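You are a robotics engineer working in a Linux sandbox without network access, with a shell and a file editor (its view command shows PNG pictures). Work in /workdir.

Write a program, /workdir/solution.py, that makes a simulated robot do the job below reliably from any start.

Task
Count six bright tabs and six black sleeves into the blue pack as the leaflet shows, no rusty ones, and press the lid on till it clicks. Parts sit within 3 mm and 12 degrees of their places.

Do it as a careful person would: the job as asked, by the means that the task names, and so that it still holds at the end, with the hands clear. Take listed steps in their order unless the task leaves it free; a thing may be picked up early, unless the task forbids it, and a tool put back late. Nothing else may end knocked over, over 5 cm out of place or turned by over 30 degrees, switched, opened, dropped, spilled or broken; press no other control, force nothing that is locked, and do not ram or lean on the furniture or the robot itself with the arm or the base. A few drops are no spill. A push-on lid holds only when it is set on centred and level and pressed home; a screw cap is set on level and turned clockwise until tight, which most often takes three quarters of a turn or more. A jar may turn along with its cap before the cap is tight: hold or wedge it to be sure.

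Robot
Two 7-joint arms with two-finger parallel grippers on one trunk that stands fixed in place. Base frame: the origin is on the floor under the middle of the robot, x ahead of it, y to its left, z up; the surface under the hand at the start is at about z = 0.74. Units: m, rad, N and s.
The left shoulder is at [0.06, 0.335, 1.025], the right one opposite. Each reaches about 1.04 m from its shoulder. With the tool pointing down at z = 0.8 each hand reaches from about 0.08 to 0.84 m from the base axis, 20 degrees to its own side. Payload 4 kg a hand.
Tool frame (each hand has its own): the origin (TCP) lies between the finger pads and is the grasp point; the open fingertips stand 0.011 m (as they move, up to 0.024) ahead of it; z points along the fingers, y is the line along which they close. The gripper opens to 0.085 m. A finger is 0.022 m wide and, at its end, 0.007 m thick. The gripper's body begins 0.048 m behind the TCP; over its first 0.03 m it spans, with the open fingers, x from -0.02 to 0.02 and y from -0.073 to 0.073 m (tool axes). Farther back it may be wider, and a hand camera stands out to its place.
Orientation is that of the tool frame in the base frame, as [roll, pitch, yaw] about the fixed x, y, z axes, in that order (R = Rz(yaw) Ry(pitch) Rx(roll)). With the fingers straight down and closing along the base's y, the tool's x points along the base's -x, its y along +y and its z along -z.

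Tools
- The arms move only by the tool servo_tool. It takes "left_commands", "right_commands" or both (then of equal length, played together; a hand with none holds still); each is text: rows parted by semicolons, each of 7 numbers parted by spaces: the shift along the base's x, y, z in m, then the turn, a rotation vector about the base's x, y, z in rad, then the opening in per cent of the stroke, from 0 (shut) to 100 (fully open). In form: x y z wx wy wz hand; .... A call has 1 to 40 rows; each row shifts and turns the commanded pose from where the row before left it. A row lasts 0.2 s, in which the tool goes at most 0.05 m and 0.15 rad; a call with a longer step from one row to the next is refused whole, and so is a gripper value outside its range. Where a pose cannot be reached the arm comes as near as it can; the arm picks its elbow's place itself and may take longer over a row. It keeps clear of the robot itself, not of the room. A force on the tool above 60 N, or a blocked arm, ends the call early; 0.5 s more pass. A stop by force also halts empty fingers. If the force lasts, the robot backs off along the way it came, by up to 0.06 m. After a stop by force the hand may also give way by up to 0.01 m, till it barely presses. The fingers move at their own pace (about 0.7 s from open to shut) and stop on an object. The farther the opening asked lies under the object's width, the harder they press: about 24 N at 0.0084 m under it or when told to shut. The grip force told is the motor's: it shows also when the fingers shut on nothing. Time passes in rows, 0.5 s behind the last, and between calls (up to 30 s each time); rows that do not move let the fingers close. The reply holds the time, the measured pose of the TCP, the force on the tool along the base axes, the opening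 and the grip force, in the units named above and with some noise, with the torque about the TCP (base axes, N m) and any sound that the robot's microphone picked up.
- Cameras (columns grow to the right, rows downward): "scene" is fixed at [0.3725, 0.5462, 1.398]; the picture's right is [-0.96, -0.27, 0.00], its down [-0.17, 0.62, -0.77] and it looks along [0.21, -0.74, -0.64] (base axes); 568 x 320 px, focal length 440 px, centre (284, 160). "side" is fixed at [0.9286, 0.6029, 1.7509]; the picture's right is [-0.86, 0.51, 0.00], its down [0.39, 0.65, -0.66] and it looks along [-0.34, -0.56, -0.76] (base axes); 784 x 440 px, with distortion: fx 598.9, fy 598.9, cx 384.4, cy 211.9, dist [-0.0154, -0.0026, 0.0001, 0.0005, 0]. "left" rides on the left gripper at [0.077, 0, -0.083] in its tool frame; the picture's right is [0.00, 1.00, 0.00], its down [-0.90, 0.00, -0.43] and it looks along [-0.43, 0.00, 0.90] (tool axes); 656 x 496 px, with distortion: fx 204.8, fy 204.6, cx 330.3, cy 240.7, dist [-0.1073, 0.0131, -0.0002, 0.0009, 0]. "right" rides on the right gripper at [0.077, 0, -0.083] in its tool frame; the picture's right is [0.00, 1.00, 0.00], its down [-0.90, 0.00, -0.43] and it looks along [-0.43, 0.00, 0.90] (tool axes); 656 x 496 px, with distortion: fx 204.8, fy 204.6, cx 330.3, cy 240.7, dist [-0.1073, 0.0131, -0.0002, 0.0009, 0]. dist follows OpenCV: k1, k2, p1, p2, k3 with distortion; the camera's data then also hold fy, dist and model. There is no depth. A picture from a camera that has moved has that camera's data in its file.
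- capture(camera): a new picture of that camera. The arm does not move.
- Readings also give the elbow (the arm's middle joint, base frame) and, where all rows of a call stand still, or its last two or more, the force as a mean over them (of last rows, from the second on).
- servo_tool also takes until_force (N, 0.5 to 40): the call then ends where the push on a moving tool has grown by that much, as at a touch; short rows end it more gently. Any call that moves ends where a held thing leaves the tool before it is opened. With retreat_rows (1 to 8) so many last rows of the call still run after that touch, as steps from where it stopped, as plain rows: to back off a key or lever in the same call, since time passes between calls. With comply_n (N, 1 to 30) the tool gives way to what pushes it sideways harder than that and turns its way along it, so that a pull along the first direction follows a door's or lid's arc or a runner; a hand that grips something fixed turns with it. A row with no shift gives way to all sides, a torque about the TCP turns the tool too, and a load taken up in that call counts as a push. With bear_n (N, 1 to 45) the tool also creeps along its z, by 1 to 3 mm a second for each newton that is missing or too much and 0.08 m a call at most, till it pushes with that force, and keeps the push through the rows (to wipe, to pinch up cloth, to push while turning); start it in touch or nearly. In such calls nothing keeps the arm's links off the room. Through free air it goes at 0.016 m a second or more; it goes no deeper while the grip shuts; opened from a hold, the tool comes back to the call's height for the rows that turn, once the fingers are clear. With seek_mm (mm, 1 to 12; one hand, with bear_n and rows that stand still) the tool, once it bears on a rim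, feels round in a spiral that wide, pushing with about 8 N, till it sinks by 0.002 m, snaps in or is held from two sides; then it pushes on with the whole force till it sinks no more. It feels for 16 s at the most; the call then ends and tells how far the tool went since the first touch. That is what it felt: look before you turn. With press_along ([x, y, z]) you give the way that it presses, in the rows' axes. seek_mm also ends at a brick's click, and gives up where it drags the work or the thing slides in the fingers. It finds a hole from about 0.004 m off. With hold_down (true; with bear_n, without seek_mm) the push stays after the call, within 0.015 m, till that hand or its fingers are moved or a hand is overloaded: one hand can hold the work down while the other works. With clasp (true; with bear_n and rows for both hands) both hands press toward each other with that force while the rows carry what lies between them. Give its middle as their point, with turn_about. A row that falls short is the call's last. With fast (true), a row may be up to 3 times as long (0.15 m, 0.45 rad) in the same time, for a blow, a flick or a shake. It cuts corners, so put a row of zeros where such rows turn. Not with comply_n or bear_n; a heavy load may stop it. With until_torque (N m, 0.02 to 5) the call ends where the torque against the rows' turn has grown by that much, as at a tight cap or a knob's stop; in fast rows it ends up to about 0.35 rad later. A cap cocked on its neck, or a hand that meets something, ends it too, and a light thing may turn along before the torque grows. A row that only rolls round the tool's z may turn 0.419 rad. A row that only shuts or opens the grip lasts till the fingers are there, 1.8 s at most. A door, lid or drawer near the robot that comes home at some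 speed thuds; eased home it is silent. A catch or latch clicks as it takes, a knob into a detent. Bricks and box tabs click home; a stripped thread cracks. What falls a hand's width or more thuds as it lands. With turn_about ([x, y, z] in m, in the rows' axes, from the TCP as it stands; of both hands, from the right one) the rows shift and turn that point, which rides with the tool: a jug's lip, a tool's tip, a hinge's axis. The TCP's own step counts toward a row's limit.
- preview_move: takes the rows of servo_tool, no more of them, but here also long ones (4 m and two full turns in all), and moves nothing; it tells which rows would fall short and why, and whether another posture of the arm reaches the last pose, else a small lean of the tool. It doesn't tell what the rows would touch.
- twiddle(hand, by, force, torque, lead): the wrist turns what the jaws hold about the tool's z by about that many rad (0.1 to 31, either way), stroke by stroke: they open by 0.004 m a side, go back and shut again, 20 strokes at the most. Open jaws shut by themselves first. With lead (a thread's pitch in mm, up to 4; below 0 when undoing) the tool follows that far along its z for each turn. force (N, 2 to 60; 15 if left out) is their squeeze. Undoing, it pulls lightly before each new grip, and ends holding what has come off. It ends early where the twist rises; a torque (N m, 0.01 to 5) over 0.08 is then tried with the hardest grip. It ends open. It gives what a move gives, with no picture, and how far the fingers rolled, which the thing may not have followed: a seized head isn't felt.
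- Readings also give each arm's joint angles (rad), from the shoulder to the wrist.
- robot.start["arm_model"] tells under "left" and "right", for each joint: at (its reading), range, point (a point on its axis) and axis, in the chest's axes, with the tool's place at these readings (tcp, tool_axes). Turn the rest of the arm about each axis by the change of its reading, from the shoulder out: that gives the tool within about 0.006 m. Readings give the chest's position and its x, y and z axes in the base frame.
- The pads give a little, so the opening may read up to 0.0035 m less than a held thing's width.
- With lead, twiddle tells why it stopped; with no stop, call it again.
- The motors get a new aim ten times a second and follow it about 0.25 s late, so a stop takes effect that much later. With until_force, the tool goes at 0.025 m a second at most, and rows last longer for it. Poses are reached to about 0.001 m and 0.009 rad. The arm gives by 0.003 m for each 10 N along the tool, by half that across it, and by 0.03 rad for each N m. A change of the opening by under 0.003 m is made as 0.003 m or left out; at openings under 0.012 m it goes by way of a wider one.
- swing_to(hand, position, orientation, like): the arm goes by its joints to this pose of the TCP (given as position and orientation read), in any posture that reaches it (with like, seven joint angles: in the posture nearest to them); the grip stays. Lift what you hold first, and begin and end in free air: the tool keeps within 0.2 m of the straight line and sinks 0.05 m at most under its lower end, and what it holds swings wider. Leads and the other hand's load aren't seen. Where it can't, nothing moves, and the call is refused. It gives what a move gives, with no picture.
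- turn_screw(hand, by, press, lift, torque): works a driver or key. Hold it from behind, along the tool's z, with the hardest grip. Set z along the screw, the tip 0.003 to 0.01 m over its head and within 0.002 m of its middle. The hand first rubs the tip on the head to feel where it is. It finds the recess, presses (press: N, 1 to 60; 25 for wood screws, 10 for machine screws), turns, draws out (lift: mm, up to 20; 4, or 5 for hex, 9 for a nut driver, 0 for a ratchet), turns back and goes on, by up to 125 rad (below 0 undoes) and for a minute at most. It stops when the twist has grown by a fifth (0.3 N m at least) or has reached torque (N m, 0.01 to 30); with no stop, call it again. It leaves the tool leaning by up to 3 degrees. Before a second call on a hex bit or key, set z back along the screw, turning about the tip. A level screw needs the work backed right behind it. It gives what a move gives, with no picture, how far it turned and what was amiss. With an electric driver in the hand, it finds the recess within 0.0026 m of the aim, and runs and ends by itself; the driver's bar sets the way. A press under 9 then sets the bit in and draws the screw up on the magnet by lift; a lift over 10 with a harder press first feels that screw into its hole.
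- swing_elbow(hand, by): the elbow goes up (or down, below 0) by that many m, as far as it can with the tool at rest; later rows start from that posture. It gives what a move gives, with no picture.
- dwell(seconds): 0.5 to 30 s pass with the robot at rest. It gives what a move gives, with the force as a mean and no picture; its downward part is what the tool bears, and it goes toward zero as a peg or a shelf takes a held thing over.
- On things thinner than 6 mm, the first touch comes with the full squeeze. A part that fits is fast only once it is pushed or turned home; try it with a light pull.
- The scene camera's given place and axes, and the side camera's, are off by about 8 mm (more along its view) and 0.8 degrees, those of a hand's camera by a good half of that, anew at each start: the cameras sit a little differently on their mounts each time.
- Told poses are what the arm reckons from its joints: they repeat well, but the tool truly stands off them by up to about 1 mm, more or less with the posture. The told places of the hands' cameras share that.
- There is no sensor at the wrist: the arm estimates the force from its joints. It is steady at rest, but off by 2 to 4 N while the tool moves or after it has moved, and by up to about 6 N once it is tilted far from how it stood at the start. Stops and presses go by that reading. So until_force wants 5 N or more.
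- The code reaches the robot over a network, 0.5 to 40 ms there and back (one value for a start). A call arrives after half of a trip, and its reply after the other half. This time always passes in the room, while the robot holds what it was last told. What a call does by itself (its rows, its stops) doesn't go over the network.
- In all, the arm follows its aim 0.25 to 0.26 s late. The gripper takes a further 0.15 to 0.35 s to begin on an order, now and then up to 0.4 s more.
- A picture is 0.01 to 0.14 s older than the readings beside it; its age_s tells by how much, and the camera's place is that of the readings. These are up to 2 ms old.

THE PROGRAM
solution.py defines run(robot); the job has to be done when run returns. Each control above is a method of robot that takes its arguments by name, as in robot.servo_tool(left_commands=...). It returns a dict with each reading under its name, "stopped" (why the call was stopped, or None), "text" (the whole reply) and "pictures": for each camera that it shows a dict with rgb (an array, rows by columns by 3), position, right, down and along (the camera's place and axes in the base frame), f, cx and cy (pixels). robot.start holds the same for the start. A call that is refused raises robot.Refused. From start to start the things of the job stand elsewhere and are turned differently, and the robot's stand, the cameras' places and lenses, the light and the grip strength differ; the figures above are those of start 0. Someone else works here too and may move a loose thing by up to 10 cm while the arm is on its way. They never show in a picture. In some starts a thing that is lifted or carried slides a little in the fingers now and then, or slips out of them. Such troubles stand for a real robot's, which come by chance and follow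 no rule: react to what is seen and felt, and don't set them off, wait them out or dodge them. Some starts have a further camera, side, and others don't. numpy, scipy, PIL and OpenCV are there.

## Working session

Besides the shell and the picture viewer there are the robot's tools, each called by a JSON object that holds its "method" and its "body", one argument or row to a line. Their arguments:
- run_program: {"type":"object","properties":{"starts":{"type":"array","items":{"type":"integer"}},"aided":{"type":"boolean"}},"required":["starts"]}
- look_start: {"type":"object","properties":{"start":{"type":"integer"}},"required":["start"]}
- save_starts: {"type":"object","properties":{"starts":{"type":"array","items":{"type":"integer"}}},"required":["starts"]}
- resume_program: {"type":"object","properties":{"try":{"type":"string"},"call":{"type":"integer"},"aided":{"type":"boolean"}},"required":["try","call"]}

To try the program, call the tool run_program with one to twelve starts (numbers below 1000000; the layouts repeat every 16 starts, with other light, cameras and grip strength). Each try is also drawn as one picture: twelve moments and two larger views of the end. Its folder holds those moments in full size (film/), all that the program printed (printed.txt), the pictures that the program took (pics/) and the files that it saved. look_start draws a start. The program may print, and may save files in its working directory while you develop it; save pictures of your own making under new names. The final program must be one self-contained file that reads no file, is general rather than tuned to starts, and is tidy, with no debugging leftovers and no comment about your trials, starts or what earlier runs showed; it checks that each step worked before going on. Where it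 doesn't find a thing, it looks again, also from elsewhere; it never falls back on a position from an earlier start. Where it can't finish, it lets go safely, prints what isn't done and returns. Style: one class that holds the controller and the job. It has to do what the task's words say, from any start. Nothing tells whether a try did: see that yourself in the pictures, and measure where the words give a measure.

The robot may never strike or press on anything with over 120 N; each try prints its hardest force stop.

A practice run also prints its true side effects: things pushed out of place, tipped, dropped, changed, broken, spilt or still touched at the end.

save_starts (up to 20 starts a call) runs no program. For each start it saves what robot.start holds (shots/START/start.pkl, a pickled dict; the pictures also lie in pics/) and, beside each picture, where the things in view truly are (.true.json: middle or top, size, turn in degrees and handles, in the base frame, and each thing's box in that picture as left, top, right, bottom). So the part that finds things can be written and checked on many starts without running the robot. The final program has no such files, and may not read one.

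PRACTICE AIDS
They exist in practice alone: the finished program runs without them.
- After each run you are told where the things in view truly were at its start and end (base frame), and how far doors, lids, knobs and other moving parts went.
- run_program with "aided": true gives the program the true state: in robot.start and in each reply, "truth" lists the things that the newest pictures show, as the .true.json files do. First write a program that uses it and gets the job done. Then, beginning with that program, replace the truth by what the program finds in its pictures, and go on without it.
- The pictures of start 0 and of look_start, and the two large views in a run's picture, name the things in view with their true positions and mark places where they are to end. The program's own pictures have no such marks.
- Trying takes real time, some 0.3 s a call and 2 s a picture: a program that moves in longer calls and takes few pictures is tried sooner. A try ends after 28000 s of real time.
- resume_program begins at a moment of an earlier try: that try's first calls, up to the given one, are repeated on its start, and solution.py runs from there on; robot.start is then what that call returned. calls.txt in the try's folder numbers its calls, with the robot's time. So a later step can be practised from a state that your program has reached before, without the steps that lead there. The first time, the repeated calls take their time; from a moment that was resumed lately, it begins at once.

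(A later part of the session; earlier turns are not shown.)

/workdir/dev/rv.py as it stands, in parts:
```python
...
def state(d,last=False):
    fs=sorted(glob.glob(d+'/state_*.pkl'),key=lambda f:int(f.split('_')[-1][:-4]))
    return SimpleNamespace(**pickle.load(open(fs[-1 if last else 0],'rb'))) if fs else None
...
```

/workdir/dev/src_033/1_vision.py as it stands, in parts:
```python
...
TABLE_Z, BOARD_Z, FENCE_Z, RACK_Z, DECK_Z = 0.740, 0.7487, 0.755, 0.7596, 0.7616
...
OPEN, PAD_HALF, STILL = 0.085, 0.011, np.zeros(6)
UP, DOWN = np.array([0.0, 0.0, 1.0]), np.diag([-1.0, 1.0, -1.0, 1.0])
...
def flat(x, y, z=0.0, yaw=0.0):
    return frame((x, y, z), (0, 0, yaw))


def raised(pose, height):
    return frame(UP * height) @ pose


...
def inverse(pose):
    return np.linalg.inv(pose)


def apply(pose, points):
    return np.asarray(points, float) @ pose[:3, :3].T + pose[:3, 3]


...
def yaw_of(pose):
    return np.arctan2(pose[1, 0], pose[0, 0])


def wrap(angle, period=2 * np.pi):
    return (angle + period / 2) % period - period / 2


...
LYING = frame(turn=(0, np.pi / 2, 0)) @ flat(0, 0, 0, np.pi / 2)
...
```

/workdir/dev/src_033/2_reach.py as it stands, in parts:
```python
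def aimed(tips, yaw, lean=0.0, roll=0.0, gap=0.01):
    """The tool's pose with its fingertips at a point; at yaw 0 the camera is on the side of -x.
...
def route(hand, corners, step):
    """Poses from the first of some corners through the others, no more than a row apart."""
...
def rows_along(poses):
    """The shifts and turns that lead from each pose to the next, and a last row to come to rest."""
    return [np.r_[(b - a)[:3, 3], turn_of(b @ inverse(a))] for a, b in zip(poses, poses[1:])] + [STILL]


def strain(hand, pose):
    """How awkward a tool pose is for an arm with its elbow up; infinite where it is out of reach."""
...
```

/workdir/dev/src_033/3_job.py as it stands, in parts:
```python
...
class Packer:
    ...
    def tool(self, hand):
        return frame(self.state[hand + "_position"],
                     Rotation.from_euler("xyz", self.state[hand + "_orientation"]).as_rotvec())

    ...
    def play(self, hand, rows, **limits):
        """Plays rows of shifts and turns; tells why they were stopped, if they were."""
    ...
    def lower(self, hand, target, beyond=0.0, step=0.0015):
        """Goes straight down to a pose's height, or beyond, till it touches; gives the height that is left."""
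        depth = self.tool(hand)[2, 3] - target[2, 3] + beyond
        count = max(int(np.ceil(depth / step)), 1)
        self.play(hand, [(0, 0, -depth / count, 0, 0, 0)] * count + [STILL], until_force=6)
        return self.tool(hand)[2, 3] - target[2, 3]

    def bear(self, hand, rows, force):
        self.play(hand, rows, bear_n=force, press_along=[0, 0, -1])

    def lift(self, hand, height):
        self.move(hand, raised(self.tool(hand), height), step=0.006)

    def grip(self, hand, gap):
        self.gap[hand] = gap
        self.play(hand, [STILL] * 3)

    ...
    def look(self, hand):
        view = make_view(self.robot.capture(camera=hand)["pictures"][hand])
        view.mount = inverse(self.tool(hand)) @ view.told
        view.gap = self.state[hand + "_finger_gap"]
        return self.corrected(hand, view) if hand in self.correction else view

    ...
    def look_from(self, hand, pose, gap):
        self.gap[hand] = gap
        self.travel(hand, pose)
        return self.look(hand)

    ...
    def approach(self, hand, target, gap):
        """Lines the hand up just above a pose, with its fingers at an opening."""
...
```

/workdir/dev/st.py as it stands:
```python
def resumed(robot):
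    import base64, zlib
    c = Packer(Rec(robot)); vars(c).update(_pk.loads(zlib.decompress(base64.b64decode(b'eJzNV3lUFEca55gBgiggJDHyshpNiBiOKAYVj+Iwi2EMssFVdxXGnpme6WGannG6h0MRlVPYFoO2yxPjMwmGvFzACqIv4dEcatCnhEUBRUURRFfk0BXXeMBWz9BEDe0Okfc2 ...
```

```bash
cd /workdir && cat src/2_reach.py; cat dev/exp11.py; cat dev/main.py; cat dev/drop.py
```

```text
def aimed(tips, yaw, lean=0.0, roll=0.0, gap=0.01):
    """The tool's pose with its fingertips at a point; at yaw 0 the camera is on the side of -x.

    The fingers lean toward the camera's side by lean, and about the tool's x by roll.
    """
    attitude = frame(turn=(0, lean, 0)) @ frame(turn=(roll, 0, 0))
    return flat(*tips, yaw) @ attitude @ DOWN @ frame((0, 0, -tip_depth(gap)))


def wrist_from_shoulder(hand, pose):
    return apply(pose, (0, 0, -HAND_LENGTH)) - SHOULDER * (1, SIDE[hand], 1)


def split(hand, pose):
    """A tool pose as position, tilt from straight down, and yaw counted the way that the wrist can turn."""
    tilt = unit(np.cross(-UP, pose[:3, 2])) * np.arccos(np.clip(-pose[2, 2], -1, 1))
    wrist = wrist_from_shoulder(hand, pose)
    middle = np.arctan2(wrist[1], wrist[0]) + SIDE[hand] * MID_TWIST
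    return np.r_[pose[:3, 3], tilt, middle + wrap(yaw_of(frame(turn=-tilt) @ pose @ DOWN) - middle)]


def route(hand, corners, step):
    """Poses from the first of some corners through the others, no more than a row apart."""
    poses = [corners[0]]
    for start, end in zip(corners, corners[1:]):
        first, last = split(hand, start), split(hand, end)
        way = last - first
        count = np.ceil(max(np.linalg.norm(way[:3]) / step, (np.linalg.norm(way[3:6]) + abs(way[6])) / 0.14))
        for p in np.linspace(first, last, int(count) + 1)[1:]:
            poses.append(frame(p[:3], p[3:6]) @ flat(0, 0, 0, p[6]) @ DOWN)
    return poses


def rows_along(poses):
    """The shifts and turns that lead from each pose to the next, and a last row to come to rest."""
    return [np.r_[(b - a)[:3, 3], turn_of(b @ inverse(a))] for a, b in zip(poses, poses[1:])] + [STILL]


def strain(hand, pose):
    """How awkward a tool pose is for an arm with its elbow up; infinite where it is out of reach."""
    wrist = wrist_from_shoulder(hand, pose)
    reach, inward = np.linalg.norm(wrist), -SIDE[hand] * wrist[1]
    from_other_hand = np.hypot(wrist[0] + SHOULDER[0] - REST[0], inward - SHOULDER[1] - REST[1])
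    if not 0.3 < reach < 0.72 or wrist[0] < max(0.12, inward / 2) or from_other_hand < 0.18:
        return np.inf
    elbow_axis = unit(np.cross(UP, wrist))
    dip = np.arccos((FOREARM ** 2 + reach ** 2 - UPPER_ARM ** 2) / (2 * FOREARM * reach))
    forearm = apply(frame(turn=elbow_axis * dip), wrist / reach)
    wrist_axis, bend = unit(np.cross(forearm, pose[:3, 2])), np.arccos(forearm @ pose[:3, 2])
    if wrist_axis @ elbow_axis < -0.1:
        wrist_axis, bend = -wrist_axis, -bend
    twist = wrap(SIDE[hand] * np.arctan2(-wrist_axis @ pose[:3, 0], wrist_axis @ pose[:3, 1]) - MID_TWIST)
    if not -1.3 < bend < 1.85 or abs(twist) > 2.7:
        return np.inf
    wrist_strain = ((bend - 1.1) / 0.75) ** 4 if bend > 0.35 else 4 - 2 * wrist_axis @ elbow_axis
    return (reach / 0.72) ** 12 + (twist / 2.5) ** 4 + wrist_strain + 1 - wrist_axis @ elbow_axis


def within_reach(hand, pose):
    """The pose with the fingers leaning away from the shoulder as far as it takes to reach it."""
    outward = unit(np.cross(-UP, wrist_from_shoulder(hand, pose)))
    poses = [frame(pose[:3, 3], outward * lean) @ frame(turn=turn_of(pose)) for lean in np.arange(0, 0.8, 0.03)]
    return next((p for p in poses if np.linalg.norm(wrist_from_shoulder(hand, p)) < 0.712), poses[-1])


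def hand_boxes(gap):
    """The middles and half sizes of boxes round the fingers, the gripper and its camera, in the tool's frame.

    Between the fingers, nothing else may stand where they are to close on a small part.
    """
    tip = tip_depth(gap)
    boxes = [((0, 0, -0.068), (0.02, 0.073, 0.02)), ((0, 0, -0.21), (0.048, 0.048, 0.13)),
             ((0.07, 0, -0.1), (0.033, 0.025, 0.026))]
    if gap < 0.04:
        boxes.append(((0, 0, tip - 0.019), (0.01, gap / 2, 0.018)))
    for s in (-1, 1):
        boxes += [((0, s * (gap / 2 + 0.004), tip - 0.019), (0.011, 0.004, 0.019)),
                  ((0, s * (gap / 2 + 0.011), tip - 0.025), (0.011, 0.004, 0.015)),
                  ((0, s * (gap / 2 + 0.018), tip - 0.055), (0.018, 0.018, 0.017))]
    return np.moveaxis(np.array(boxes), 1, 0)


def own_box(thing):
    return np.zeros((1, 3)), thing.half[None]


def top_of(thing):
    return thing.pose[2, 3] + np.abs(thing.pose[2, :3]) @ thing.half


def clearance(pose, boxes, things):
    """The narrowest gap between some boxes that ride with a pose and any of the things."""
    if not things:
        return np.inf
    middles, halves = boxes
    local, sizes = inverse(pose) @ np.array([t.pose for t in things]), np.array([t.half for t in things])
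    axes, apart = local[:, :3, :3], local[:, :3, 3] - middles[:, None]
    along_own = np.abs(apart) - halves[:, None] - np.einsum("mij,mj->mi", np.abs(axes), sizes)
    along_theirs = np.abs(np.einsum("nmi,mij->nmj", apart, axes)) - np.einsum("ni,mij->nmj", halves, np.abs(axes))
    return np.maximum(along_own.max(axis=-1), (along_theirs - sizes).max(axis=-1)).min()


def fixtures(board):
    """Boxes for the table, the board and its fittings, the leaflet and the wall, higher up with room for the elbow."""
    blocks = TOPS + [((0, 0), (1, 1), TABLE_Z), ((WALL_U + 0.1, 0), (0.12, 1), 2)]
    boxes = [(flat(*middle), (*half, top)) for middle, half, top in blocks] + [
        (frame((0, LEAFLET_V, TABLE_Z), (-0.58, 0, 0)) @ frame((0, 0.02, 0.16)), (0.25, 0.02, 0.17)),
        (flat(WALL_U + 0.1, 0, 1.4), (0.165, 1, 0.5))]
    return [SimpleNamespace(pose=board @ pose, half=half) for pose, half in boxes]


def grasps(heights, leans, yaws=(0, np.pi), shifts=(0,), rolls=(0,), gap=0.01):
    """Tool poses about an upright thing's middle, with the lowest corner of the pads at the given heights."""
    return [flat(0, 0, 0, yaw) @ aimed((shift, 0, height + PAD_HALF * abs(np.sin(lean))), 0, lean, roll, gap)
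            for height, lean, yaw, shift, roll in product(heights, leans, yaws, shifts, rolls)]


def low_grasps(yaws, leans, shifts, rolls=(0,), depth=0.003):
    """Tool poses in a lying thing's frame, with the lowest corner of the pads at a depth under its middle."""
    return [inverse(LYING) @ flat(0, 0, 0, yaw) @ aimed((shift, 0, 0.017 * abs(roll) - depth), 0, lean, roll)
            @ frame((np.sign(lean) * PAD_HALF, 0, 0))
            for yaw, lean, shift, roll in product(yaws, leans, shifts, rolls)
            if lean == 0 or shift * np.sign(lean) > -0.008]


def bite(hold):
    """The share of a tab that lies between the pads in a hold."""
    points = apply(inverse(hold), TAB_FACE)
    return np.mean((np.abs(points[:, 0]) < PAD_HALF) & (points[:, 2] < tip_depth(0.01) - 0.001))


def turned(poses, count):
    """Each pose at so many headings."""
    return [placed(flat(0, 0, 0, 2 * np.pi * i / count) @ pose, pose[:3, 3]) for pose in poses for i in range(count)]


def ranked(rated):
    """Those pairs of a cost and a choice that are possible, the cheapest first."""
    return sorted((pair for pair in rated if pair[0] < np.inf), key=lambda pair: pair[0])


def overhangs(board, tab):
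    """Poses round the top on which a tab lies, in which its window's end stands out over the edge."""
    place = apply(inverse(board), tab.pose[:3, 3])
    return [board @ flat(*point, np.arctan2(*(outside - point)[1::-1])) @ flat(-0.0025, 0, TAB_HALF[1]) @ LYING
            for centre, half, z in TOPS if within(place, centre, half) and z == floor_height(place)
            for point, _, outside in rectangle(centre, z, half, [round(side / 0.002) for side in half])]


# Ways to take hold of things: the tool's poses in the thing's frame, and the opening with which it comes.
ALL_ROUND = np.arange(24) * np.pi / 12
TAB_GRASPS = grasps([0.001, 0.006], np.arange(-5, 6) * 0.1), 0.008
OVERHANG_GRASPS = (low_grasps([0], [1.0], (0.0095, 0.011), depth=0.005)
                   + low_grasps([np.pi], [-0.57], (-0.0162, -0.0177), depth=0.007)), 0.016
SLIDING_HOLDS = [frame((across, 0, along)) @ hold for across in (0, -0.005, 0.005) for along in (0, -0.008, 0.008)
                 for hold in low_grasps(ALL_ROUND[::6], [0], [0], depth=-0.001)], 0.005
SLEEVE_GRASPS = (grasps([0.0025, 0.0045], [0], shifts=(0, -0.005, 0.005))
                 + grasps([0.002], [-0.2, -0.1, 0.1, 0.2])), 0.015
STANDING_GRASPS = (grasps([-0.005, 0.0, 0.004], [0], ALL_ROUND, (0, -0.006, 0.006))
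                   + grasps([-0.007, -0.001, 0.003], np.arange(-5, 0) * 0.15, ALL_ROUND)), 0.018
RAISING_GRASPS = low_grasps([0], (0.95, 1.05), [0.0055]), 0.018
LYING_GRASPS = low_grasps((0, np.pi), np.arange(-5, 3) * 0.15, np.arange(-2, 3) * 0.005, (0, -0.1, 0.1)), 0.018
WIDE_GRASPS = low_grasps(ALL_ROUND, np.arange(-3, 1) * 0.2, np.arange(-2, 3) * 0.005), 0.032
LID_GRASPS = grasps([-0.004], np.arange(-2, 3) * 0.1, gap=2 * LID_HALF[1]), 0.072
ANY_LID_GRASPS = grasps([-0.002, 0.004], np.arange(-4, 5) * 0.12, shifts=(0, -0.025, 0.025),
                        rolls=np.arange(-3, 4) * 0.08, gap=2 * LID_HALF[1]), 0.072
LID_END_GRASPS = grasps([-0.008], [0.9, 1.0, 1.1], shifts=[0.052], gap=2 * LID_HALF[1]), 0.08


def run(robot):
    c = resumed(robot); h = 'right'; c.gap[h] = OPEN
    def true_tab(prev):
        c.look_from(h, raised(flat(*prev[:3, 3]) @ DOWN, .06), .05); t = min((t for t in c.robot.truth if 'bright' in t['name']), key=lambda t: np.linalg.norm(t['centre'] - prev[:3, 3]))
        return flat(*t['centre'][:2], BOARD_Z + .0005, np.radians(t['yaw'] + 90)) @ LYING
    P = true_tab(c.fallen_tab.pose)
    for mode, F, k, gap, step in [('top', 6, 0, .005, .004), ('top', 6, 1, .005, .004), ('top', 3, 0, .005, .004), ('top', 3, 1, .005, .004), ('top', 12, 0, .005, .004), ('top', 12, 1, .005, .004),
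                                  ('top', 6, 0, 0, .004), ('top', 6, 1, 0, .004), ('top', 6, 0, .005, .0015), ('top', 6, 1, .005, .0015), ('top', 6, 1, .012, .004), ('top', 6, 1, .005, .01),
                                  ('push', 3, 0, 0, .004), ('push', 3, 1, 0, .004), ('push', 6, 0, 0, .004), ('push', 6, 1, 0, .004)]:
        u = apply(inverse(c.board), P[:3, 3])[0]
        G = placed(P, apply(c.board, (u - .04 if u > .04 else u + .04, -.09, BOARD_Z + .0005))); way = (G - P)[:3, 3]
        if mode == 'top':
            hold = min(low_grasps([k * np.pi / 2, k * np.pi / 2 + np.pi], [0], [0], depth=-0.001), key=lambda x: strain(h, P @ x))
            poses = route(h, [P @ hold, G @ hold], step)
        else:
            A = min((aimed(P[:3, 3] - unit(way) * .027, np.arctan2(way[1], way[0]) + k * np.pi / 2 + j * np.pi) for j in (0, 1)), key=lambda x: strain(h, x))
            poses = route(h, [A, frame(way) @ A], step)
        c.approach(h, poses[0], gap); left = c.lower(h, poses[0], beyond=.001)
        c.bear(h, [STILL] * 4 + rows_along(poses), F)
        e = (c.tool(h) - poses[-1])[:3, 3] * 1000; f = c.state[h + '_force']
        c.lift(h, .03); Q = true_tab(G); pk = [t['centre'] for t in c.robot.truth if 'blue' in t['name']]
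        print(mode, F, k, gap, step, 'e', e.round(1), 'F', f, 'moved %.2f' % ((Q - P)[:3, 3] @ way / (way @ way)), 'yaw %.0f>%.0f' % tuple(np.degrees(yaw_of(inverse(c.board) @ X @ inverse(LYING))) for X in (P, Q)), np.round(pk, 3).tolist()); P = Q


def _fmt(c, t):
    if not t: return 'None'
    P = inverse(c.board) @ t.pose; up = P[2, 2] > .9
    if not up: P = P @ inverse(LYING)
    return f"({P[0,3]*1000:.1f},{P[1,3]*1000:.1f},{P[2,3]*1000:.1f},y{np.degrees(yaw_of(P)):.0f}{'' if up else ' L%.2f' % P[2,2]} s{getattr(t,'share',0):.2f})"
def _truth(c, key, near=None):
    T = [t for t in (c.robot.truth or []) if key in t['name'] and (near is None or np.linalg.norm(t['centre'] - near) < .02 and 'board' not in t['name'] and 'blue' not in t['name'])]
    return ' '.join('(%.1f,%.1f,%.0f,y%.0f,t%d)' % (*(apply(inverse(c.board), t['centre']) * 1000), t['yaw'] - np.degrees(yaw_of(c.board)), t['tilt']) for t in T)
def _trace(name):
    f = getattr(Packer, name)
    def g(c, *a, **k):
        LOG('>', name, *[f'{x.hand} cost{x.cost:.1f} lean{np.degrees(np.arccos(-.99999*(x.thing.pose@x.hold)[2,2])):.0f}/{np.degrees(np.arccos(-.99999*(x.goal@x.hold)[2,2])):.0f} {_fmt(c, x.thing)}' if hasattr(x, 'hold')
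                         else f'{x.hand} n{len(x.poses)} to {_fmt(c, SimpleNamespace(pose=x.goal))}' if hasattr(x, 'poses') else _fmt(c, x) if hasattr(x, 'half') else x for x in a if not isinstance(x, (list, np.ndarray, float)) and not hasattr(x, 'grey')])
        try: out = f(c, *a, **k)
        except RuntimeError as e:
            if name in ('step', 'take_stock', 'let_go'): LOG('!!', name, e)
            raise
        finally:
            if name in ('step', 'take_stock'):
                _pk.dump({k: v for k, v in vars(c).items() if k not in ('robot', 'state', 'first_stock')}, open(f'state_{c.robot.n}.pkl', 'wb'))
        if name == 'take_stock':
            LOG('= stock', ''.join('R' if t.rusty else 'b' for t in c.tabs), ''.join(str(int(x)) for x in c.slots + c.pockets), *[_fmt(c, s) for s in c.sleeves], 'lid', _fmt(c, c.lid), 'fallen', _fmt(c, c.fallen_tab))
        if name == 'refit': LOG('= refit', _fmt(c, out), _truth(c, 'sleeve', out.pose[:3, 3]))
        if name == 'pick_lid': LOG('= lid', _fmt(c, c.lid), _truth(c, 'lid'))
        if name == 'pack_part': LOG('= packed', _truth(c, '', a[0].goal[:3, 3]))
        return out
    setattr(Packer, name, g)
for _n in 'step take_stock tour look_down_on look_for_lid refit pick pick_lid set_down insert pack_part make_room slide let_go rescue_tab press_lid park turn_lid_over feels_lid_top'.split(): _trace(_n)
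_lower = Packer.lower
def _low(c, *a, **k):
    out = _lower(c, *a, **k); LOG('= left %.1f' % (out * 1000)); return out
Packer.lower = _low
_fft = find_flat_tab
def find_flat_tab(view, board, near):
    out = _fft(view, board, near); LOG('= flat', _fmt(_C[0], out), _truth(_C[0], "tab", near[:3, 3])); return out
_C = []
_init = Packer.__init__
def _ini(c, r): _init(c, r); _C[:] = [c]
Packer.__init__ = _ini
def run(robot):
    c = Packer(Rec(robot)); t0 = _time.process_time()
    c.work()
    print('cpu', round(_time.process_time() - t0))


_ins = Packer.insert
_D = SimpleNamespace(rng=None, n=0, last=False)
def _drop(c, way, transit):
    h, rng = way.hand, _D.rng; c.lift(h, 0.02)
    a = c.tool(h); a = raised(a, .83 - a[2, 3]); b = way.goal @ way.hold; b = raised(b, .83 - b[2, 3])
    n0 = len(route(h, [c.tool(h), a], .035)) - 1; rows = rows_along(route(h, [c.tool(h), a, b], .035))[:38]
    k = rng.integers(n0 + 1, len(rows)) if transit else rng.integers(0, n0 + 1)
    rows = (rows + [np.zeros(6)] * 2)[:k + 3]; g = c.gap[h]; c.gap[h] = max(.016, way.gap)
    c.state = c.robot.servo_tool(**{h + '_commands': ';'.join(' '.join('%.5f' % x for x in (*r, 100 / OPEN * (g if i < k else c.gap[h]))) for i, r in enumerate(rows))})
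    LOG('= dropped', k, len(rows)); raise RuntimeError('dropped on purpose')
def _insert(c, way, depth, beyond):
    _D.rng = _D.rng or np.random.default_rng(int(abs(c.board[0, 3]) * 1e7))
    kind = 'lid' if way.thing is c.lid else 'tab' if way.thing.half[1] < .002 else 'sleeve'
    if DROPS.get(kind, 0) > 0 and not c.fallen_tab and way.thing.pose[2, 2] > .9 and _D.rng.random() < (1 if kind == 'lid' else .55):
        DROPS[kind] -= 1; _drop(c, way, _D.rng.random() < TRANSIT)
    _ins(c, way, depth, beyond)
Packer.insert = _insert
_step = Packer.step
def _st(c):
    if UNTIL == 'tabs' and all(c.slots): c.closed = True
    else: _step(c)
Packer.step = _st
```

```bash
cd /workdir && tail -30 runs/013_start5/printed.txt | cut -c1-220; sed -n 1,110p src/1_vision.py
```

```text
start [ 97.73 -39.03 749.  ] 0 90
 left 0.0002 [0.4, -0.1, 3.0] [2.0, -0.1, 3.2] None -0.0003
drag1 [ 97.26 -72.04 749.  ] 0 90
 left -0.0002 [-0.3, 0.2, 2.9] [1.0, -0.9, 1.8] None -0.0001
drag2 [ 75.61 -86.09 749.  ] -26 90
pinch 0 -0.0001 [-0.1, -0.2, 3.2] (0.0032, 0.0, [0.2, 0.3, 3.0]) 0.0051 0.0
after [ 75.61 -86.09 749.  ] -26 90
pinch 0 -0.0001 [-1.3, -0.1, 5.2] (0.0051, 0.1, [-0.2, 0.6, 1.3]) 0.0051 0.1
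after [ 71.75 -82.91 749.  ] -26 90
pinch 0.5 -0.0002 [1.9, 0.6, 2.9] (0.0, 0.1, [1.9, 1.8, 2.4]) 0.0051 0.1
after [ 74.66 -85.05 749.  ] -26 90
"""Counts six bright tabs and six black sleeves into the blue pack and presses its lid on."""
from copy import deepcopy
from itertools import product
from types import SimpleNamespace

import cv2
import numpy as np
from scipy.optimize import least_squares
from scipy.spatial.transform import Rotation

# The board's frame: u runs along it to the robot's right, v away from the robot, z is the base's.
TABLE_Z, BOARD_Z, FENCE_Z, RACK_Z, DECK_Z = 0.740, 0.7487, 0.755, 0.7596, 0.7616
RACK_SEAT_Z, PACK_SEAT_Z, LID_SEAT_Z = 0.751, 0.7518, 0.753
BOARD_HALF, RACK_HALF, DECK_HALF = (0.27, 0.11), (0.0701, 0.0400), (0.07405, 0.02484)
RACKS = [(-0.185, -0.010), (0.185, -0.010)]
RACK_PLACES = [(u + du, v + dv) for u, v in RACKS
               for du, dv in [(d, -0.025) for d in (-0.054, -0.018, 0.018, 0.054)]
               + [(d, 0.025) for d in (-0.036, 0.0, 0.036)]]
PACK_V, SLOT_V, POCKET_V = -0.030, 0.0140, -0.0131
COLUMNS = [(i - 2.5) * 0.02355 for i in range(6)]
TOPS = [((0, 0), BOARD_HALF, BOARD_Z), (RACKS[0], RACK_HALF, RACK_Z), (RACKS[1], RACK_HALF, RACK_Z),
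        ((0, PACK_V), (0.0872, 0.015), FENCE_Z), ((0, PACK_V), (0.05, 0.038), FENCE_Z),
        ((0, PACK_V), (0.0775, 0.0285), LID_SEAT_Z), ((0, PACK_V), DECK_HALF, DECK_Z)]
LANE_U, ELBOW_U, WALL_U, LEAFLET_V = 0.101, 0.4, 0.455, 0.155
TAB_HALF = np.array([0.005, 0.0005, 0.013])
SLEEVE_HALF = np.array([0.005, 0.004, 0.0105])
LID_HALF = np.array([0.0775, 0.0285, 0.016])

# The arms and hands.
SIDE = {"left": 1, "right": -1}
UPPER_ARM, FOREARM, HAND_LENGTH = 0.4208, 0.3144, 0.3095
SHOULDER, REST, MID_TWIST = np.array([0.06, 0.335, 1.0247]), np.array([0.40, 0.27, 1.0]), 2.88
ELBOW_UP = np.array([0.2, 0.15, 0.0, 1.86, 0.0, 1.13, 1.4])  # the joints at rest
ELBOW_IN = np.array([6, 0, 9, 0, 0, 0, 0])  # their change for each metre that the elbow is to go to the left
ELBOW_SWING = (0.3, 0.7, 0.3, 0.45, 0.45, 0.05)  # how far it may swing by itself, for the tool's shifts and turns
OPEN, PAD_HALF, STILL = 0.085, 0.011, np.zeros(6)
UP, DOWN = np.array([0.0, 0.0, 1.0]), np.diag([-1.0, 1.0, -1.0, 1.0])
CORNERS = np.array(list(product((-1.0, 1.0), repeat=3)))
LID_OUTLINE = CORNERS * (0.0769, 0.0277, 0.0159)
TAB_FACE = np.array(list(product(range(-1, 2), [0], range(-3, 4)))) * 0.004


def frame(position=(0, 0, 0), turn=(0, 0, 0)):
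    """A 4 x 4 pose from a position and a rotation vector."""
    pose = np.eye(4)
    pose[:3, :3] = cv2.Rodrigues(np.asarray(turn, float))[0]
    pose[:3, 3] = position
    return pose


def flat(x, y, z=0.0, yaw=0.0):
    return frame((x, y, z), (0, 0, yaw))


def raised(pose, height):
    return frame(UP * height) @ pose


def placed(pose, position):
    return frame(position - pose[:3, 3]) @ pose


def facing(pose, direction):
    """The pose, turned end for end if its z points against a direction."""
    return pose if pose[:3, 2] @ direction >= 0 else pose @ frame(turn=(0, np.pi, 0))


def distance(pose, other):
    return np.linalg.norm(pose[:3, 3] - other[:3, 3])


def inverse(pose):
    return np.linalg.inv(pose)


def apply(pose, points):
    return np.asarray(points, float) @ pose[:3, :3].T + pose[:3, 3]


def turn_of(pose):
    return Rotation.from_matrix(pose[:3, :3]).as_rotvec()


def yaw_of(pose):
    return np.arctan2(pose[1, 0], pose[0, 0])


def wrap(angle, period=2 * np.pi):
    return (angle + period / 2) % period - period / 2


def unit(vectors):
    return vectors / np.maximum(np.linalg.norm(vectors, axis=-1, keepdims=True), 1e-12)


def within(points, centre, half, margin=0.0):
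    """Which points lie over an axis-aligned rectangle."""
    return np.all(np.abs(np.asarray(points)[..., :2] - centre) < np.add(half, margin), axis=-1)


def grid(u_range, v_range, step, z=0.0):
    u, v = np.meshgrid(np.arange(*u_range, step), np.arange(*v_range, step))
    return np.stack([u, v, np.full_like(u, z)], axis=-1)


def floor_height(points):
    """The height of the table, board, rack or pack under points given in the board's frame."""
    return np.max([np.where(within(points, centre, half), z, TABLE_Z) for centre, half, z in TOPS], axis=0)
```

```bash
cd /workdir && cat > dev/exp12.py <<'EOF'


def run(robot):
    c = resumed(robot); h = 'right'; c.gap[h] = OPEN
    def true_tab(prev):
        c.look_from(h, raised(flat(*prev[:3, 3]) @ DOWN, .06), .05); t = min((t for t in c.robot.truth if 'bright' in t['name']), key=lambda t: np.linalg.norm(t['centre'] - prev[:3, 3]))
        return flat(*t['centre'][:2], BOARD_Z + .0005, np.radians(t['yaw'] + 90)), t
    P, t = true_tab(c.fallen_tab.pose)   # x along the tab's length
    def show(X): Y = inverse(c.board) @ X; return '(%.1f,%.1f,y%.0f)' % (Y[0, 3] * 1000, Y[1, 3] * 1000, np.degrees(wrap(yaw_of(Y), np.pi)))
    print('start', show(P))
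    # k=0: closing across the width, k=1: along the length; close: final gap
    for k, gap, close, F, (u, v), travel_yaw, end_yaw, step in [
        (0, .013, .013, 3, (.02, -.09), 90, 90, .004), (0, .013, .013, 3, (.06, -.09), 90, 0, .004),
        (1, .029, .029, 3, (.02, -.09), 0, 0, .004), (1, .029, .029, 3, (.06, -.09), 0, 45, .004),
        (0, .013, .013, 3, (.02, -.09), 45, 45, .004), (0, .013, .013, 3, (.06, -.09), 60, 0, .004),
        (0, .014, .009, 3, (.02, -.09), 0, 0, .004), (0, .014, .009, 6, (.06, -.09), 0, 0, .004),
        (1, .031, .0255, 3, (.02, -.09), 90, 90, .004), (1, .031, .024, 6, (.06, -.09), 90, 0, .004)]:
        hold = min((aimed((0, 0, -.0005), k * np.pi / 2 + j * np.pi, gap=gap) for j in (0, 1)), key=lambda x: strain(h, P @ x))
        g = apply(c.board, (u, v, BOARD_Z + .0005)); way = g - P[:3, 3]
        y1 = yaw_of(P) + wrap(np.arctan2(way[1], way[0]) + np.radians(travel_yaw) - yaw_of(P), np.pi)
        y2 = y1 + wrap(yaw_of(c.board) + np.radians(end_yaw) - y1, np.pi)
        G = flat(*g, y2)
        poses = route(h, [P @ hold, flat(*P[:3, 3], y1) @ hold, flat(*g, y1) @ hold, G @ hold], step)
        c.approach(h, poses[0], gap); left = c.lower(h, poses[0], beyond=.001)
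        c.gap[h] = close
        c.bear(h, [STILL] * 4 + rows_along(poses), F)
        e = (c.tool(h) - poses[-1])[:3, 3] * 1000; f = c.state[h + '_force']; fg = c.state[h + '_finger_gap'], c.state[h + '_grasp_force']
        if close != gap: c.grip(h, gap)
        c.lift(h, .03); Q, t = true_tab(G); pk = [t['centre'] for t in c.robot.truth if 'blue' in t['name']]
        print(k, gap, close, F, travel_yaw, 'left %.1f' % (left * 1000), 'e', e.round(1), 'F', f, fg, show(P), '->', show(G), 'got', show(Q), 'z', t['centre'][2], t['tilt'], np.round(pk, 3).tolist()); P = Q
EOF
sh dev/build.sh dev/st.py dev/exp12.py; head -c 600 dev/st.py; cat dev/build.sh
```

```text
build ok


def resumed(robot):
    import base64, zlib
    c = Packer(Rec(robot)); vars(c).update(_pk.loads(zlib.decompress(base64.b64decode(b'eJzNV3lUFEca55gBgiggJDHyshpNiBiOKAYVj+Iwi2EMssFVdxXGnpme6WGannG6h0MRlVPYFoO2yxPjMwmGvFzACqIv4dEcatCnhEUBRUURRFfk0BXXeMBWz9BEDe0Okfc29UdP9fd91d/v96uqr2q2iHa/5GJhbJuYGbS1CtExXEeEo0qKCQGHqnesndFfQ4v1ahX2hMFA28Zp9Ro1oWIwEW0nR/T6BO4ljLZRImocVTCRDG0ToyZJlDR2Sa2BUJAMbQH7eoRQaGMY2pUwxOgSvE2v3lKdWq7BUYZ2kkpVKIHqEUqrl8rhg9nFYBNoV6lUpqZ+7aJdnvmMXOU3h6HF4cEh8HcXk8Z8ZKQ0/qnRwwG0mKQQCuVCMLcsp3EXdVUulYGS5a2DC0I3ReK0tZqQM1lOX5HxS8p9t65Onvwf/wst2wMNtD2GkFKDmqB8ZzMSC9qO66IqVM9kia#!/bin/sh
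# usage: build.sh [dev files...]   (no args: final)
cd /workdir
if [ $# -eq 0 ]; then cat src/[1-9]*.py > solution.py; else cat src/[1-9]*.py dev/wrap.py "$@" > solution.py; fi
python3 -c "import runpy; runpy.run_path(\"solution.py\"); print(\"build ok\")"
```

{"method": "resume_program", "body": {
  "try": "034_start79",
  "call": 378,
  "aided": true
}}

```text
start 79: the program ran to its end; ended at 876 s after 94 calls; force stops 0; side effects: none; picture: runs/036_start79/film.png
truly, at the start (base frame, m): bright steel tab middle [0.582, 0.148, 0.764], turned -90.0 degrees; black plastic sleeve middle [0.656, 0.191, 0.75], turned 158.0 degrees; black plastic sleeve middle [0.541, 0.003, 0.759], turned -5.0 degrees; black plastic sleeve middle [0.676, -0.081, 0.759], turned 92.0 degrees; black plastic sleeve middle [0.581, -0.373, 0.744], turned -155.0 degrees; black plastic sleeve middle [0.481, -0.135, 0.75], turned 153.0 degrees; black plastic sleeve middle [0.74, 0.012, 0.75], turned -20.0 degrees; clear pack lid middle [0.705, -0.21, 0.765], turned -113.0 degrees; blue pack middle [0.585, -0.091, 0.755], turned -90.0 degrees; counting work board middle [0.615, -0.091, 0.75], turned -90.0 degrees
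truly, at the end (base frame, m): bright steel tab middle [0.589, 0.17, 0.764], turned -91.0 degrees; black plastic sleeve middle [0.657, 0.204, 0.75], turned 166.0 degrees; bright steel tab middle [0.586, 0.063, 0.764], turned -92.0 degrees; black plastic sleeve middle [0.545, 0.027, 0.759], turned -6.0 degrees; bright steel tab middle [0.637, 0.115, 0.764], turned -92.0 degrees; black plastic sleeve middle [0.679, -0.06, 0.759], turned 91.0 degrees; black plastic sleeve middle [0.581, -0.373, 0.744], turned -155.0 degrees; bright steel tab middle [0.524, -0.115, 0.749], turned 48.0 degrees; bright steel tab middle [0.577, -0.271, 0.764], turned -92.0 degrees; black plastic sleeve middle [0.481, -0.135, 0.75], turned 153.0 degrees; black plastic sleeve middle [0.74, 0.012, 0.75], turned -20.0 degrees; clear pack lid middle [0.705, -0.19, 0.765], turned -114.0 degrees; blue pack middle [0.588, -0.067, 0.755], turned -92.0 degrees; counting work board middle [0.617, -0.069, 0.75], turned -92.0 degrees; rusty reject tab middle [0.587, 0.099, 0.764], turned -91.0 degrees; counted pack leaflet middle [0.888, -0.092, 0.873], turned -91.0 degrees
start (68.3,-83.5,y25)
0 0.013 0.013 3 90 left -0.5 e [-0.4  0.1 -0.1] F [-0.6, -1.2, 2.0] (0.0135, 0.1) (68.3,-83.5,y25) -> (20.0,-90.0,y-90) got (39.3,-87.7,y47) z 0.749 90 [[0.585, -0.09, 0.755]]
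0 0.013 0.013 3 90 left -0.7 e [-0.5  0.7  0.3] F [0.6, 0.1, 2.8] (0.0135, 0.6) (39.3,-87.7,y47) -> (60.0,-90.0,y0) got (55.3,-84.6,y23) z 0.749 90 [[0.585, -0.09, 0.755]]
1 0.029 0.029 3 0 left -0.5 e [-0.1  0.2 -0. ] F [-1.4, -1.3, 4.4] (0.0297, 0.1) (55.3,-84.6,y23) -> (20.0,-90.0,y0) got (32.3,-88.8,y18) z 0.749 90 [[0.585, -0.09, 0.755]]
1 0.029 0.029 3 0 left -0.5 e [ 0.6 -0.4 -0.2] F [-0.5, -1.3, 4.4] (0.0297, 0.1) (32.3,-88.8,y18) -> (60.0,-90.0,y45) got (50.3,-93.6,y33) z 0.749 90 [[0.585, -0.09, 0.755]]
0 0.013 0.013 3 45 left -0.6 e [-0.2  1.1 -0.2] F [-1.9, -2.6, 3.8] (0.0135, 0.4) (50.3,-93.6,y33) -> (20.0,-90.0,y45) got (34.3,-88.7,y43) z 0.749 90 [[0.585, -0.09, 0.755]]
0 0.013 0.013 3 60 left -0.2 e [ 0.5 -0.2  0.2] F [-1.4, -0.1, 3.0] (0.0132, 0.0) (34.3,-88.7,y43) -> (60.0,-90.0,y0) got (52.3,-84.6,y25) z 0.749 90 [[0.585, -0.09, 0.755]]
0 0.014 0.009 3 0 left 0.6 e [-0.   0.3 -0. ] F [-0.1, -2.5, 3.4] (0.0083, 0.1) (52.3,-84.6,y25) -> (20.0,-90.0,y0) got (27.3,-91.8,y22) z 0.749 90 [[0.585, -0.09, 0.755]]
0 0.014 0.009 6 0 left -0.5 e [ 0.6  1.5 -0.3] F [-2.4, 1.7, 6.3] (0.0083, 0.1) (27.3,-91.8,y22) -> (60.0,-90.0,y0) got (41.3,-90.7,y20) z 0.749 90 [[0.585, -0.09, 0.755]]
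1 0.031 0.0255 3 90 left -0.7 e [  0.5 -13.2   0.7] F [-2.7, -17.7, 2.4] (0.0257, 0.1) (41.3,-90.7,y20) -> (20.0,-90.0,y-90) got (24.3,-88.8,y48) z 0.749 90 [[0.588, -0.067, 0.755]]
1 0.031 0.024 6 90 left -0.6 e [ 1.4 -1.2  0. ] F [0.7, -2.4, 8.0] (0.0244, 0.7) (24.3,-88.8,y48) -> (60.0,-90.0,y0) got (24.3,-89.8,y48) z 0.749 90 [[0.588, -0.067, 0.755]]
```

```bash
cd /workdir && cat runs/035_start79/printed.txt | cut -c1-200; sed -n 110,125p src/1_vision.py; grep -n "def tip_depth" -A5 src/*.py
```

```text
top 6 0 0.005 0.004 e [ 1.6 -2.3 -1.8] F [-1.0, -3.8, 5.4] moved 0.40 yaw -155>-155 [[0.585, -0.09, 0.755]]
top 6 1 0.005 0.004 e [ 1.5 -2.4 -1.5] F [-0.7, -3.0, 7.1] moved 0.77 yaw -155>-155 [[0.585, -0.09, 0.755]]
top 3 0 0.005 0.004 e [ 0.6  0.2 -1.5] F [-1.8, 0.0, 1.9] moved 0.65 yaw -155>-156 [[0.585, -0.09, 0.755]]
top 3 1 0.005 0.004 e [-0.5 -0.7 -1.3] F [-1.2, -2.5, 2.1] moved 0.77 yaw -156>-156 [[0.585, -0.09, 0.755]]
top 12 0 0.005 0.004 e [ 0.2  7.6 -2.4] F [-1.9, 8.0, 10.7] moved 0.05 yaw -156>-156 [[0.585, -0.09, 0.755]]
top 12 1 0.005 0.004 e [ 2.   5.2 -2. ] F [-0.6, 5.7, 10.8] moved 0.58 yaw -156>-158 [[0.585, -0.09, 0.755]]
top 6 0 0 0.004 e [ 1.3 -1.6 -2.2] F [-0.5, -5.3, 4.1] moved 0.60 yaw -158>-158 [[0.585, -0.09, 0.755]]
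top 6 1 0 0.004 e [ 1.5  3.3 -2. ] F [-0.9, 1.7, 6.4] moved 0.75 yaw -158>-158 [[0.585, -0.09, 0.755]]
top 6 0 0.005 0.0015 e [ 1.6 -2.1 -2.3] F [-2.2, -4.9, 6.4] moved 0.25 yaw -158>-158 [[0.585, -0.09, 0.755]]
top 6 1 0.005 0.0015 e [ 1.   1.8 -2. ] F [-1.3, 3.0, 5.9] moved 0.45 yaw -158>-158 [[0.585, -0.09, 0.755]]
top 6 1 0.012 0.004 e [ 1.5 -1.1 -1.5] F [-0.9, -3.8, 6.7] moved 0.68 yaw -158>-158 [[0.585, -0.09, 0.755]]
top 6 1 0.005 0.01 e [ 2.2  1.6 -1.8] F [-0.2, 2.9, 5.0] moved 0.70 yaw -158>-158 [[0.585, -0.09, 0.755]]
push 3 0 0 0.004 e [ 1.1 -0.6 -1.6] F [-1.1, -6.3, 5.2] moved 0.97 yaw -158>-165 [[0.585, -0.09, 0.755]]
push 3 1 0 0.004 e [ 0.6  0.2 -1.5] F [-0.2, 2.1, 3.4] moved 0.80 yaw -165>-165 [[0.585, -0.09, 0.755]]
push 6 0 0 0.004 e [ 1.4 -0.7 -0.8] F [-1.5, -5.1, 5.5] moved 0.78 yaw -165>-174 [[0.585, -0.09, 0.755]]
push 6 1 0 0.004 e [ 1.3  2.  -1.6] F [-2.7, 1.9, 5.2] moved 0.75 yaw -174>-174 [[0.585, -0.09, 0.755]]

def project(view, points):
    """The pixels at which a view shows points; far outside the picture for those out of sight."""
    local = (points - view.pose[:3, 3]) @ view.pose[:3, :3]
    depth = np.maximum(local[..., 2], 1e-4)
    x, y = local[..., 0] / depth, local[..., 1] / depth
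    k1, k2, p1, p2, k3 = view.dist
    r2 = x * x + y * y
    radial = 1 + r2 * (k1 + r2 * (k2 + r2 * k3))
    bent = np.stack([x * radial + 2 * p1 * x * y + p2 * (r2 + 2 * x * x),
                     y * radial + p1 * (r2 + 2 * y * y) + 2 * p2 * x * y], axis=-1)
    return np.where((r2 < view.field)[..., None], bent * view.focal + view.centre, -1e3)


def sample(image, pixels, interpolation=cv2.INTER_LINEAR):
    """An image's values at an array of pixels; 0 outside it."""
src/1_vision.py:159:def tip_depth(gap):
src/1_vision.py-160-    """How far the fingertips stand ahead of the TCP at an opening."""
src/1_vision.py-161-    return np.sqrt(0.05715 ** 2 - (gap / 2 - 0.0049) ** 2) - 0.0323
src/1_vision.py-162-
src/1_vision.py-163-
src/1_vision.py-164-def finger_edges(gap):
```

```bash
cd /workdir && cat > dev/exp12.py <<'EOF'


def run(robot):
    c = resumed(robot); h = 'right'; c.gap[h] = OPEN
    def true_tab(prev):
        c.look_from(h, raised(flat(*prev[:3, 3]) @ DOWN, .06), .05); t = min((t for t in c.robot.truth if 'bright' in t['name']), key=lambda t: np.linalg.norm(t['centre'] - prev[:3, 3]))
        return flat(*t['centre'][:2], BOARD_Z + .0005, np.radians(t['yaw'] + 90)), t
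    P, t = true_tab(c.fallen_tab.pose)   # x along the tab's length
    def show(X): Y = inverse(c.board) @ X; return '(%.1f,%.1f,y%.0f)' % (Y[0, 3] * 1000, Y[1, 3] * 1000, np.degrees(wrap(yaw_of(Y), np.pi)))
    print('start', show(P), show(c.fallen_tab.pose @ inverse(LYING)), t)
    for gap in (0, .013, .03):
        A = c.board @ aimed((.12, -.09, BOARD_Z), np.pi / 2, gap=gap)
        c.approach(h, A, gap); left = c.lower(h, A, beyond=.002); out = [left * 1000]
        for F in (3, 6):
            c.bear(h, [STILL] * 6, F); out.append((c.tool(h) - A)[2, 3] * 1000)
        print('floor', gap, np.round(out, 2)); c.lift(h, .03)
    for k, gap, close, F, du, dyaw, step in [
        (0, .016, .016, 6, .0, -25, .004), (0, .016, .016, 6, .0, 90, .004), (0, .016, .016, 6, -.04, 0, .004), (0, .016, .016, 3, .04, 0, .004), (0, .016, .011, 6, -.04, 0, .002), (0, .016, .011, 6, 0, -90, .002),
        (1, .032, .032, 6, .04, 0, .004), (1, .032, .032, 3, -.04, 0, .004)]:
        hold = min((aimed((0, 0, -.0005), k * np.pi / 2 + j * np.pi, gap=gap) for j in (0, 1)), key=lambda x: strain(h, P @ x) + strain(h, P @ flat(0, 0, 0, np.radians(dyaw)) @ x))
        u = apply(inverse(c.board), P[:3, 3])[0]
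        g = apply(c.board, (u + du, -.09, BOARD_Z + .0005))
        G = flat(*g, yaw_of(P) + np.radians(dyaw))
        poses = route(h, [P @ hold, G @ hold], step)
        c.approach(h, poses[0], gap); left = c.lower(h, poses[0], beyond=.002)
        c.bear(h, [STILL] * 6, F); z0 = (c.tool(h) - poses[0])[:3, 3] * 1000; c.look(h)
        c.gap[h] = close
        c.bear(h, [STILL] * 4 + rows_along(poses), F); c.look(h)
        e = (c.tool(h) - poses[-1])[:3, 3] * 1000; f = c.state[h + '_force']; fg = c.state[h + '_finger_gap'], c.state[h + '_grasp_force']
        if close != gap: c.grip(h, gap)
        c.lift(h, .03); Q, t = true_tab(G); pk = [t['centre'] for t in c.robot.truth if 'blue' in t['name']]
        print(k, gap, close, F, 'left %.1f' % (left * 1000), z0.round(1), 'e', e.round(1), 'F', f, fg, show(P), '->', show(G), 'got', show(Q), 'z', t['centre'][2], t['tilt'], np.round(pk, 3).tolist()); P = Q
EOF
sh dev/build.sh dev/st.py dev/exp12.py
```

```text
build ok
```

{"method": "resume_program", "body": {
  "try": "034_start79",
  "call": 378,
  "aided": true
}}

```text
start 79: the program ran to its end; ended at 885 s after 120 calls; force stops 0; side effects: none; picture: runs/037_start79/film.png
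truly, at the start (base frame, m): bright steel tab middle [0.582, 0.148, 0.764], turned -90.0 degrees; black plastic sleeve middle [0.656, 0.191, 0.75], turned 158.0 degrees; black plastic sleeve middle [0.541, 0.003, 0.759], turned -5.0 degrees; black plastic sleeve middle [0.676, -0.081, 0.759], turned 92.0 degrees; black plastic sleeve middle [0.581, -0.373, 0.744], turned -155.0 degrees; black plastic sleeve middle [0.481, -0.135, 0.75], turned 153.0 degrees; black plastic sleeve middle [0.74, 0.012, 0.75], turned -20.0 degrees; clear pack lid middle [0.705, -0.21, 0.765], turned -113.0 degrees; blue pack middle [0.585, -0.091, 0.755], turned -90.0 degrees; counting work board middle [0.615, -0.091, 0.75], turned -90.0 degrees
truly, at the end (base frame, m): bright steel tab middle [0.582, 0.148, 0.764], turned -90.0 degrees; black plastic sleeve middle [0.656, 0.191, 0.75], turned 158.0 degrees; bright steel tab middle [0.581, 0.04, 0.764], turned -91.0 degrees; black plastic sleeve middle [0.541, 0.003, 0.759], turned -5.0 degrees; bright steel tab middle [0.632, 0.094, 0.764], turned -90.0 degrees; black plastic sleeve middle [0.676, -0.081, 0.759], turned 92.0 degrees; black plastic sleeve middle [0.581, -0.373, 0.744], turned -155.0 degrees; bright steel tab middle [0.525, -0.143, 0.749], turned 34.0 degrees; bright steel tab middle [0.578, -0.294, 0.764], turned -90.0 degrees; black plastic sleeve middle [0.481, -0.135, 0.75], turned 153.0 degrees; black plastic sleeve middle [0.74, 0.012, 0.75], turned -20.0 degrees; bright steel tab middle [0.628, -0.312, 0.764], turned -90.0 degrees; clear pack lid middle [0.705, -0.21, 0.765], turned -113.0 degrees; blue pack middle [0.585, -0.09, 0.755], turned -91.0 degrees; counting work board middle [0.615, -0.091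, 0.75], turned -90.0 degrees; rusty reject tab middle [0.582, 0.076, 0.764], turned -91.0 degrees
start (68.3,-83.5,y25) (69.7,-84.6,y25) {'name': 'bright steel tab', 'centre': [0.53, -0.159, 0.749], 'size': [0.01, 0.001, 0.026], 'yaw': 25.0, 'tilt': 90, 'foot_top_z': [0.749, 0.75]}
floor 0 [-1.14 -1.14 -1.14]
floor 0.013 [-0.83 -0.83 -0.83]
floor 0.03 [-0.55 -0.55 -0.55]
0 0.016 0.016 6 left -0.5 [ 0.3 -0.4 -0.6] e [ 2.6  0.2 -0.3] F [-0.6, -1.4, 6.0] (0.0165, 0.3) (68.3,-83.5,y25) -> (68.3,-90.0,y0) got (69.3,-84.5,y25) z 0.749 90 [[0.585, -0.09, 0.755]]
0 0.016 0.016 6 left -0.4 [ 0.3  0.6 -0.4] e [1.2 1.2 0.2] F [0.1, 0.1, 5.7] (0.0158, 0.5) (69.3,-84.5,y25) -> (69.3,-90.0,y-65) got (68.3,-85.5,y46) z 0.749 90 [[0.585, -0.09, 0.755]]
0 0.016 0.016 6 left -0.6 [ 1.  -0.4 -0.6] e [ 1.3 -1.8 -0.4] F [-0.4, -2.8, 6.1] (0.0165, 0.5) (68.3,-85.5,y46) -> (28.3,-90.0,y46) got (55.3,-86.6,y46) z 0.749 90 [[0.585, -0.09, 0.755]]
0 0.016 0.016 3 left -0.5 [-0.1  0.3 -0.5] e [ 0.9 -0.5  0.2] F [-1.9, -0.7, 1.7] (0.0158, 0.1) (55.3,-86.6,y46) -> (95.3,-90.0,y46) got (76.3,-89.4,y47) z 0.749 90 [[0.585, -0.09, 0.755]]
0 0.016 0.011 6 left -0.6 [ 0.2 -0.6 -0.7] e [ 0.5 -2.1 -0.5] F [-0.9, -3.2, 6.3] (0.0109, 0.8) (76.3,-89.4,y47) -> (36.3,-90.0,y47) got (57.3,-89.6,y47) z 0.749 90 [[0.585, -0.09, 0.755]]
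0 0.016 0.011 6 left -0.7 [ 0.5 -0.2 -0.7] e [ 2.3 -0.2  0.1] F [-2.2, -2.1, 7.7] (0.0112, 0.1) (57.3,-89.6,y47) -> (57.3,-90.0,y-43) got (56.3,-89.6,y34) z 0.749 90 [[0.585, -0.09, 0.755]]
1 0.032 0.032 6 left -0.6 [ 0.3  0.3 -0.7] e [1.  3.3 0. ] F [-0.1, 3.0, 6.9] (0.0327, 2.2) (56.3,-89.6,y34) -> (96.3,-90.0,y34) got (70.3,-86.5,y34) z 0.749 90 [[0.585, -0.09, 0.755]]
1 0.032 0.032 3 left -0.5 [ 0.4  0.  -0.5] e [0.5 0.6 0.2] F [-2.3, -2.2, 2.6] (0.0323, 0.7) (70.3,-86.5,y34) -> (30.3,-90.0,y34) got (52.3,-88.6,y34) z 0.749 90 [[0.585, -0.09, 0.755]]
```

```bash
cd /workdir && grep -n "bear" runs/035_start79/calls.txt | cut -c1-120 | head -5; sed -n 60,75p runs/035_start79/calls.txt | cut -c1-100; cat > dev/exp12.py <<'EOF'


def run(robot):
    c = resumed(robot); h = 'right'; c.gap[h] = OPEN
    def true_tab(prev):
        c.look_from(h, raised(flat(*prev[:3, 3]) @ DOWN, .06), .05); t = min((t for t in c.robot.truth if 'bright' in t['name']), key=lambda t: np.linalg.norm(t['centre'] - prev[:3, 3]))
        return flat(*t['centre'][:2], BOARD_Z + .0005, np.radians(t['yaw'] + 90)), t
    P, t = true_tab(c.fallen_tab.pose)   # x along the tab's length
    def show(X): Y = inverse(c.board) @ X; return '(%.1f,%.1f,y%.0f)' % (Y[0, 3] * 1000, Y[1, 3] * 1000, np.degrees(wrap(yaw_of(Y), np.pi)))
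    gap = .005
    for k, F, up, step, dyaw in [(0, 0, 0, .004, 0), (0, 0, 0, .02, 0), (0, 0, .001, .004, 0), (0, 0, .001, .02, 0), (0, 0, 0, .045, 0), (0, 4, 0, .02, 0), (0, 0, -.001, .02, 0),
                           (1, 0, 0, .004, 0), (1, 0, 0, .02, 0), (1, 0, .001, .004, 0), (1, 0, .001, .02, 0), (1, 0, 0, .045, 0), (1, 4, 0, .02, 0), (1, 0, -.001, .02, 0),
                           (0, 0, 0, .02, 60), (0, 0, .001, .02, -60), (1, 0, 0, .02, 60), (1, 0, .001, .02, -60)]:
        hold = min((aimed((0, 0, .0005), k * np.pi / 2 + j * np.pi, gap=gap) for j in (0, 1)), key=lambda x: strain(h, P @ x) + strain(h, P @ flat(0, 0, 0, np.radians(dyaw)) @ x))
        u = apply(inverse(c.board), P[:3, 3])[0]
        g = apply(c.board, (u - .04 if u > .04 else u + .04, -.09, BOARD_Z + .0005)) if not dyaw else P[:3, 3]
        G = flat(*g, yaw_of(P) + np.radians(dyaw)); way = g - P[:3, 3]
        poses = route(h, [P @ hold, G @ hold], step)
        c.approach(h, poses[0], gap); left = c.lower(h, poses[0], beyond=.003); f0 = c.state[h + '_force']
        rows = [np.r_[0, 0, up, 0, 0, 0], STILL] + rows_along(poses); t0 = c.state['time_s']
        if F: c.bear(h, rows, F)
        else: c.play(h, rows)
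        e = (c.tool(h) - poses[-1])[:3, 3] * 1000; f = c.state[h + '_force']; dt = c.state['time_s'] - t0
        c.lift(h, .03); Q, t = true_tab(G); pk = [t['centre'] for t in c.robot.truth if 'blue' in t['name']]
        print(k, F, up, step, 'left %.1f' % (left * 1000), f0[2], 'e', e.round(1), 'F', f, 'dt %.1f' % dt, 'moved %.2f' % ((Q - P)[:3, 3] @ way / (way @ way + 1e-12)), show(P), '->', show(G), 'got', show(Q)); P = Q
EOF
sh dev/build.sh dev/st.py dev/exp12.py
```

```text
60 99.6 s servo_tool
61 99.6 s capture
62 101.1 s servo_tool
63 101.2 s capture
64 102.9 s servo_tool
65 102.9 s capture
66 104.7 s servo_tool
67 104.7 s capture
68 108.1 s servo_tool
69 109.9 s servo_tool
70 111.6 s servo_tool
71 111.6 s capture
72 113.2 s servo_tool
73 113.2 s capture
74 115.2 s servo_tool
75 115.2 s capture
build ok
```

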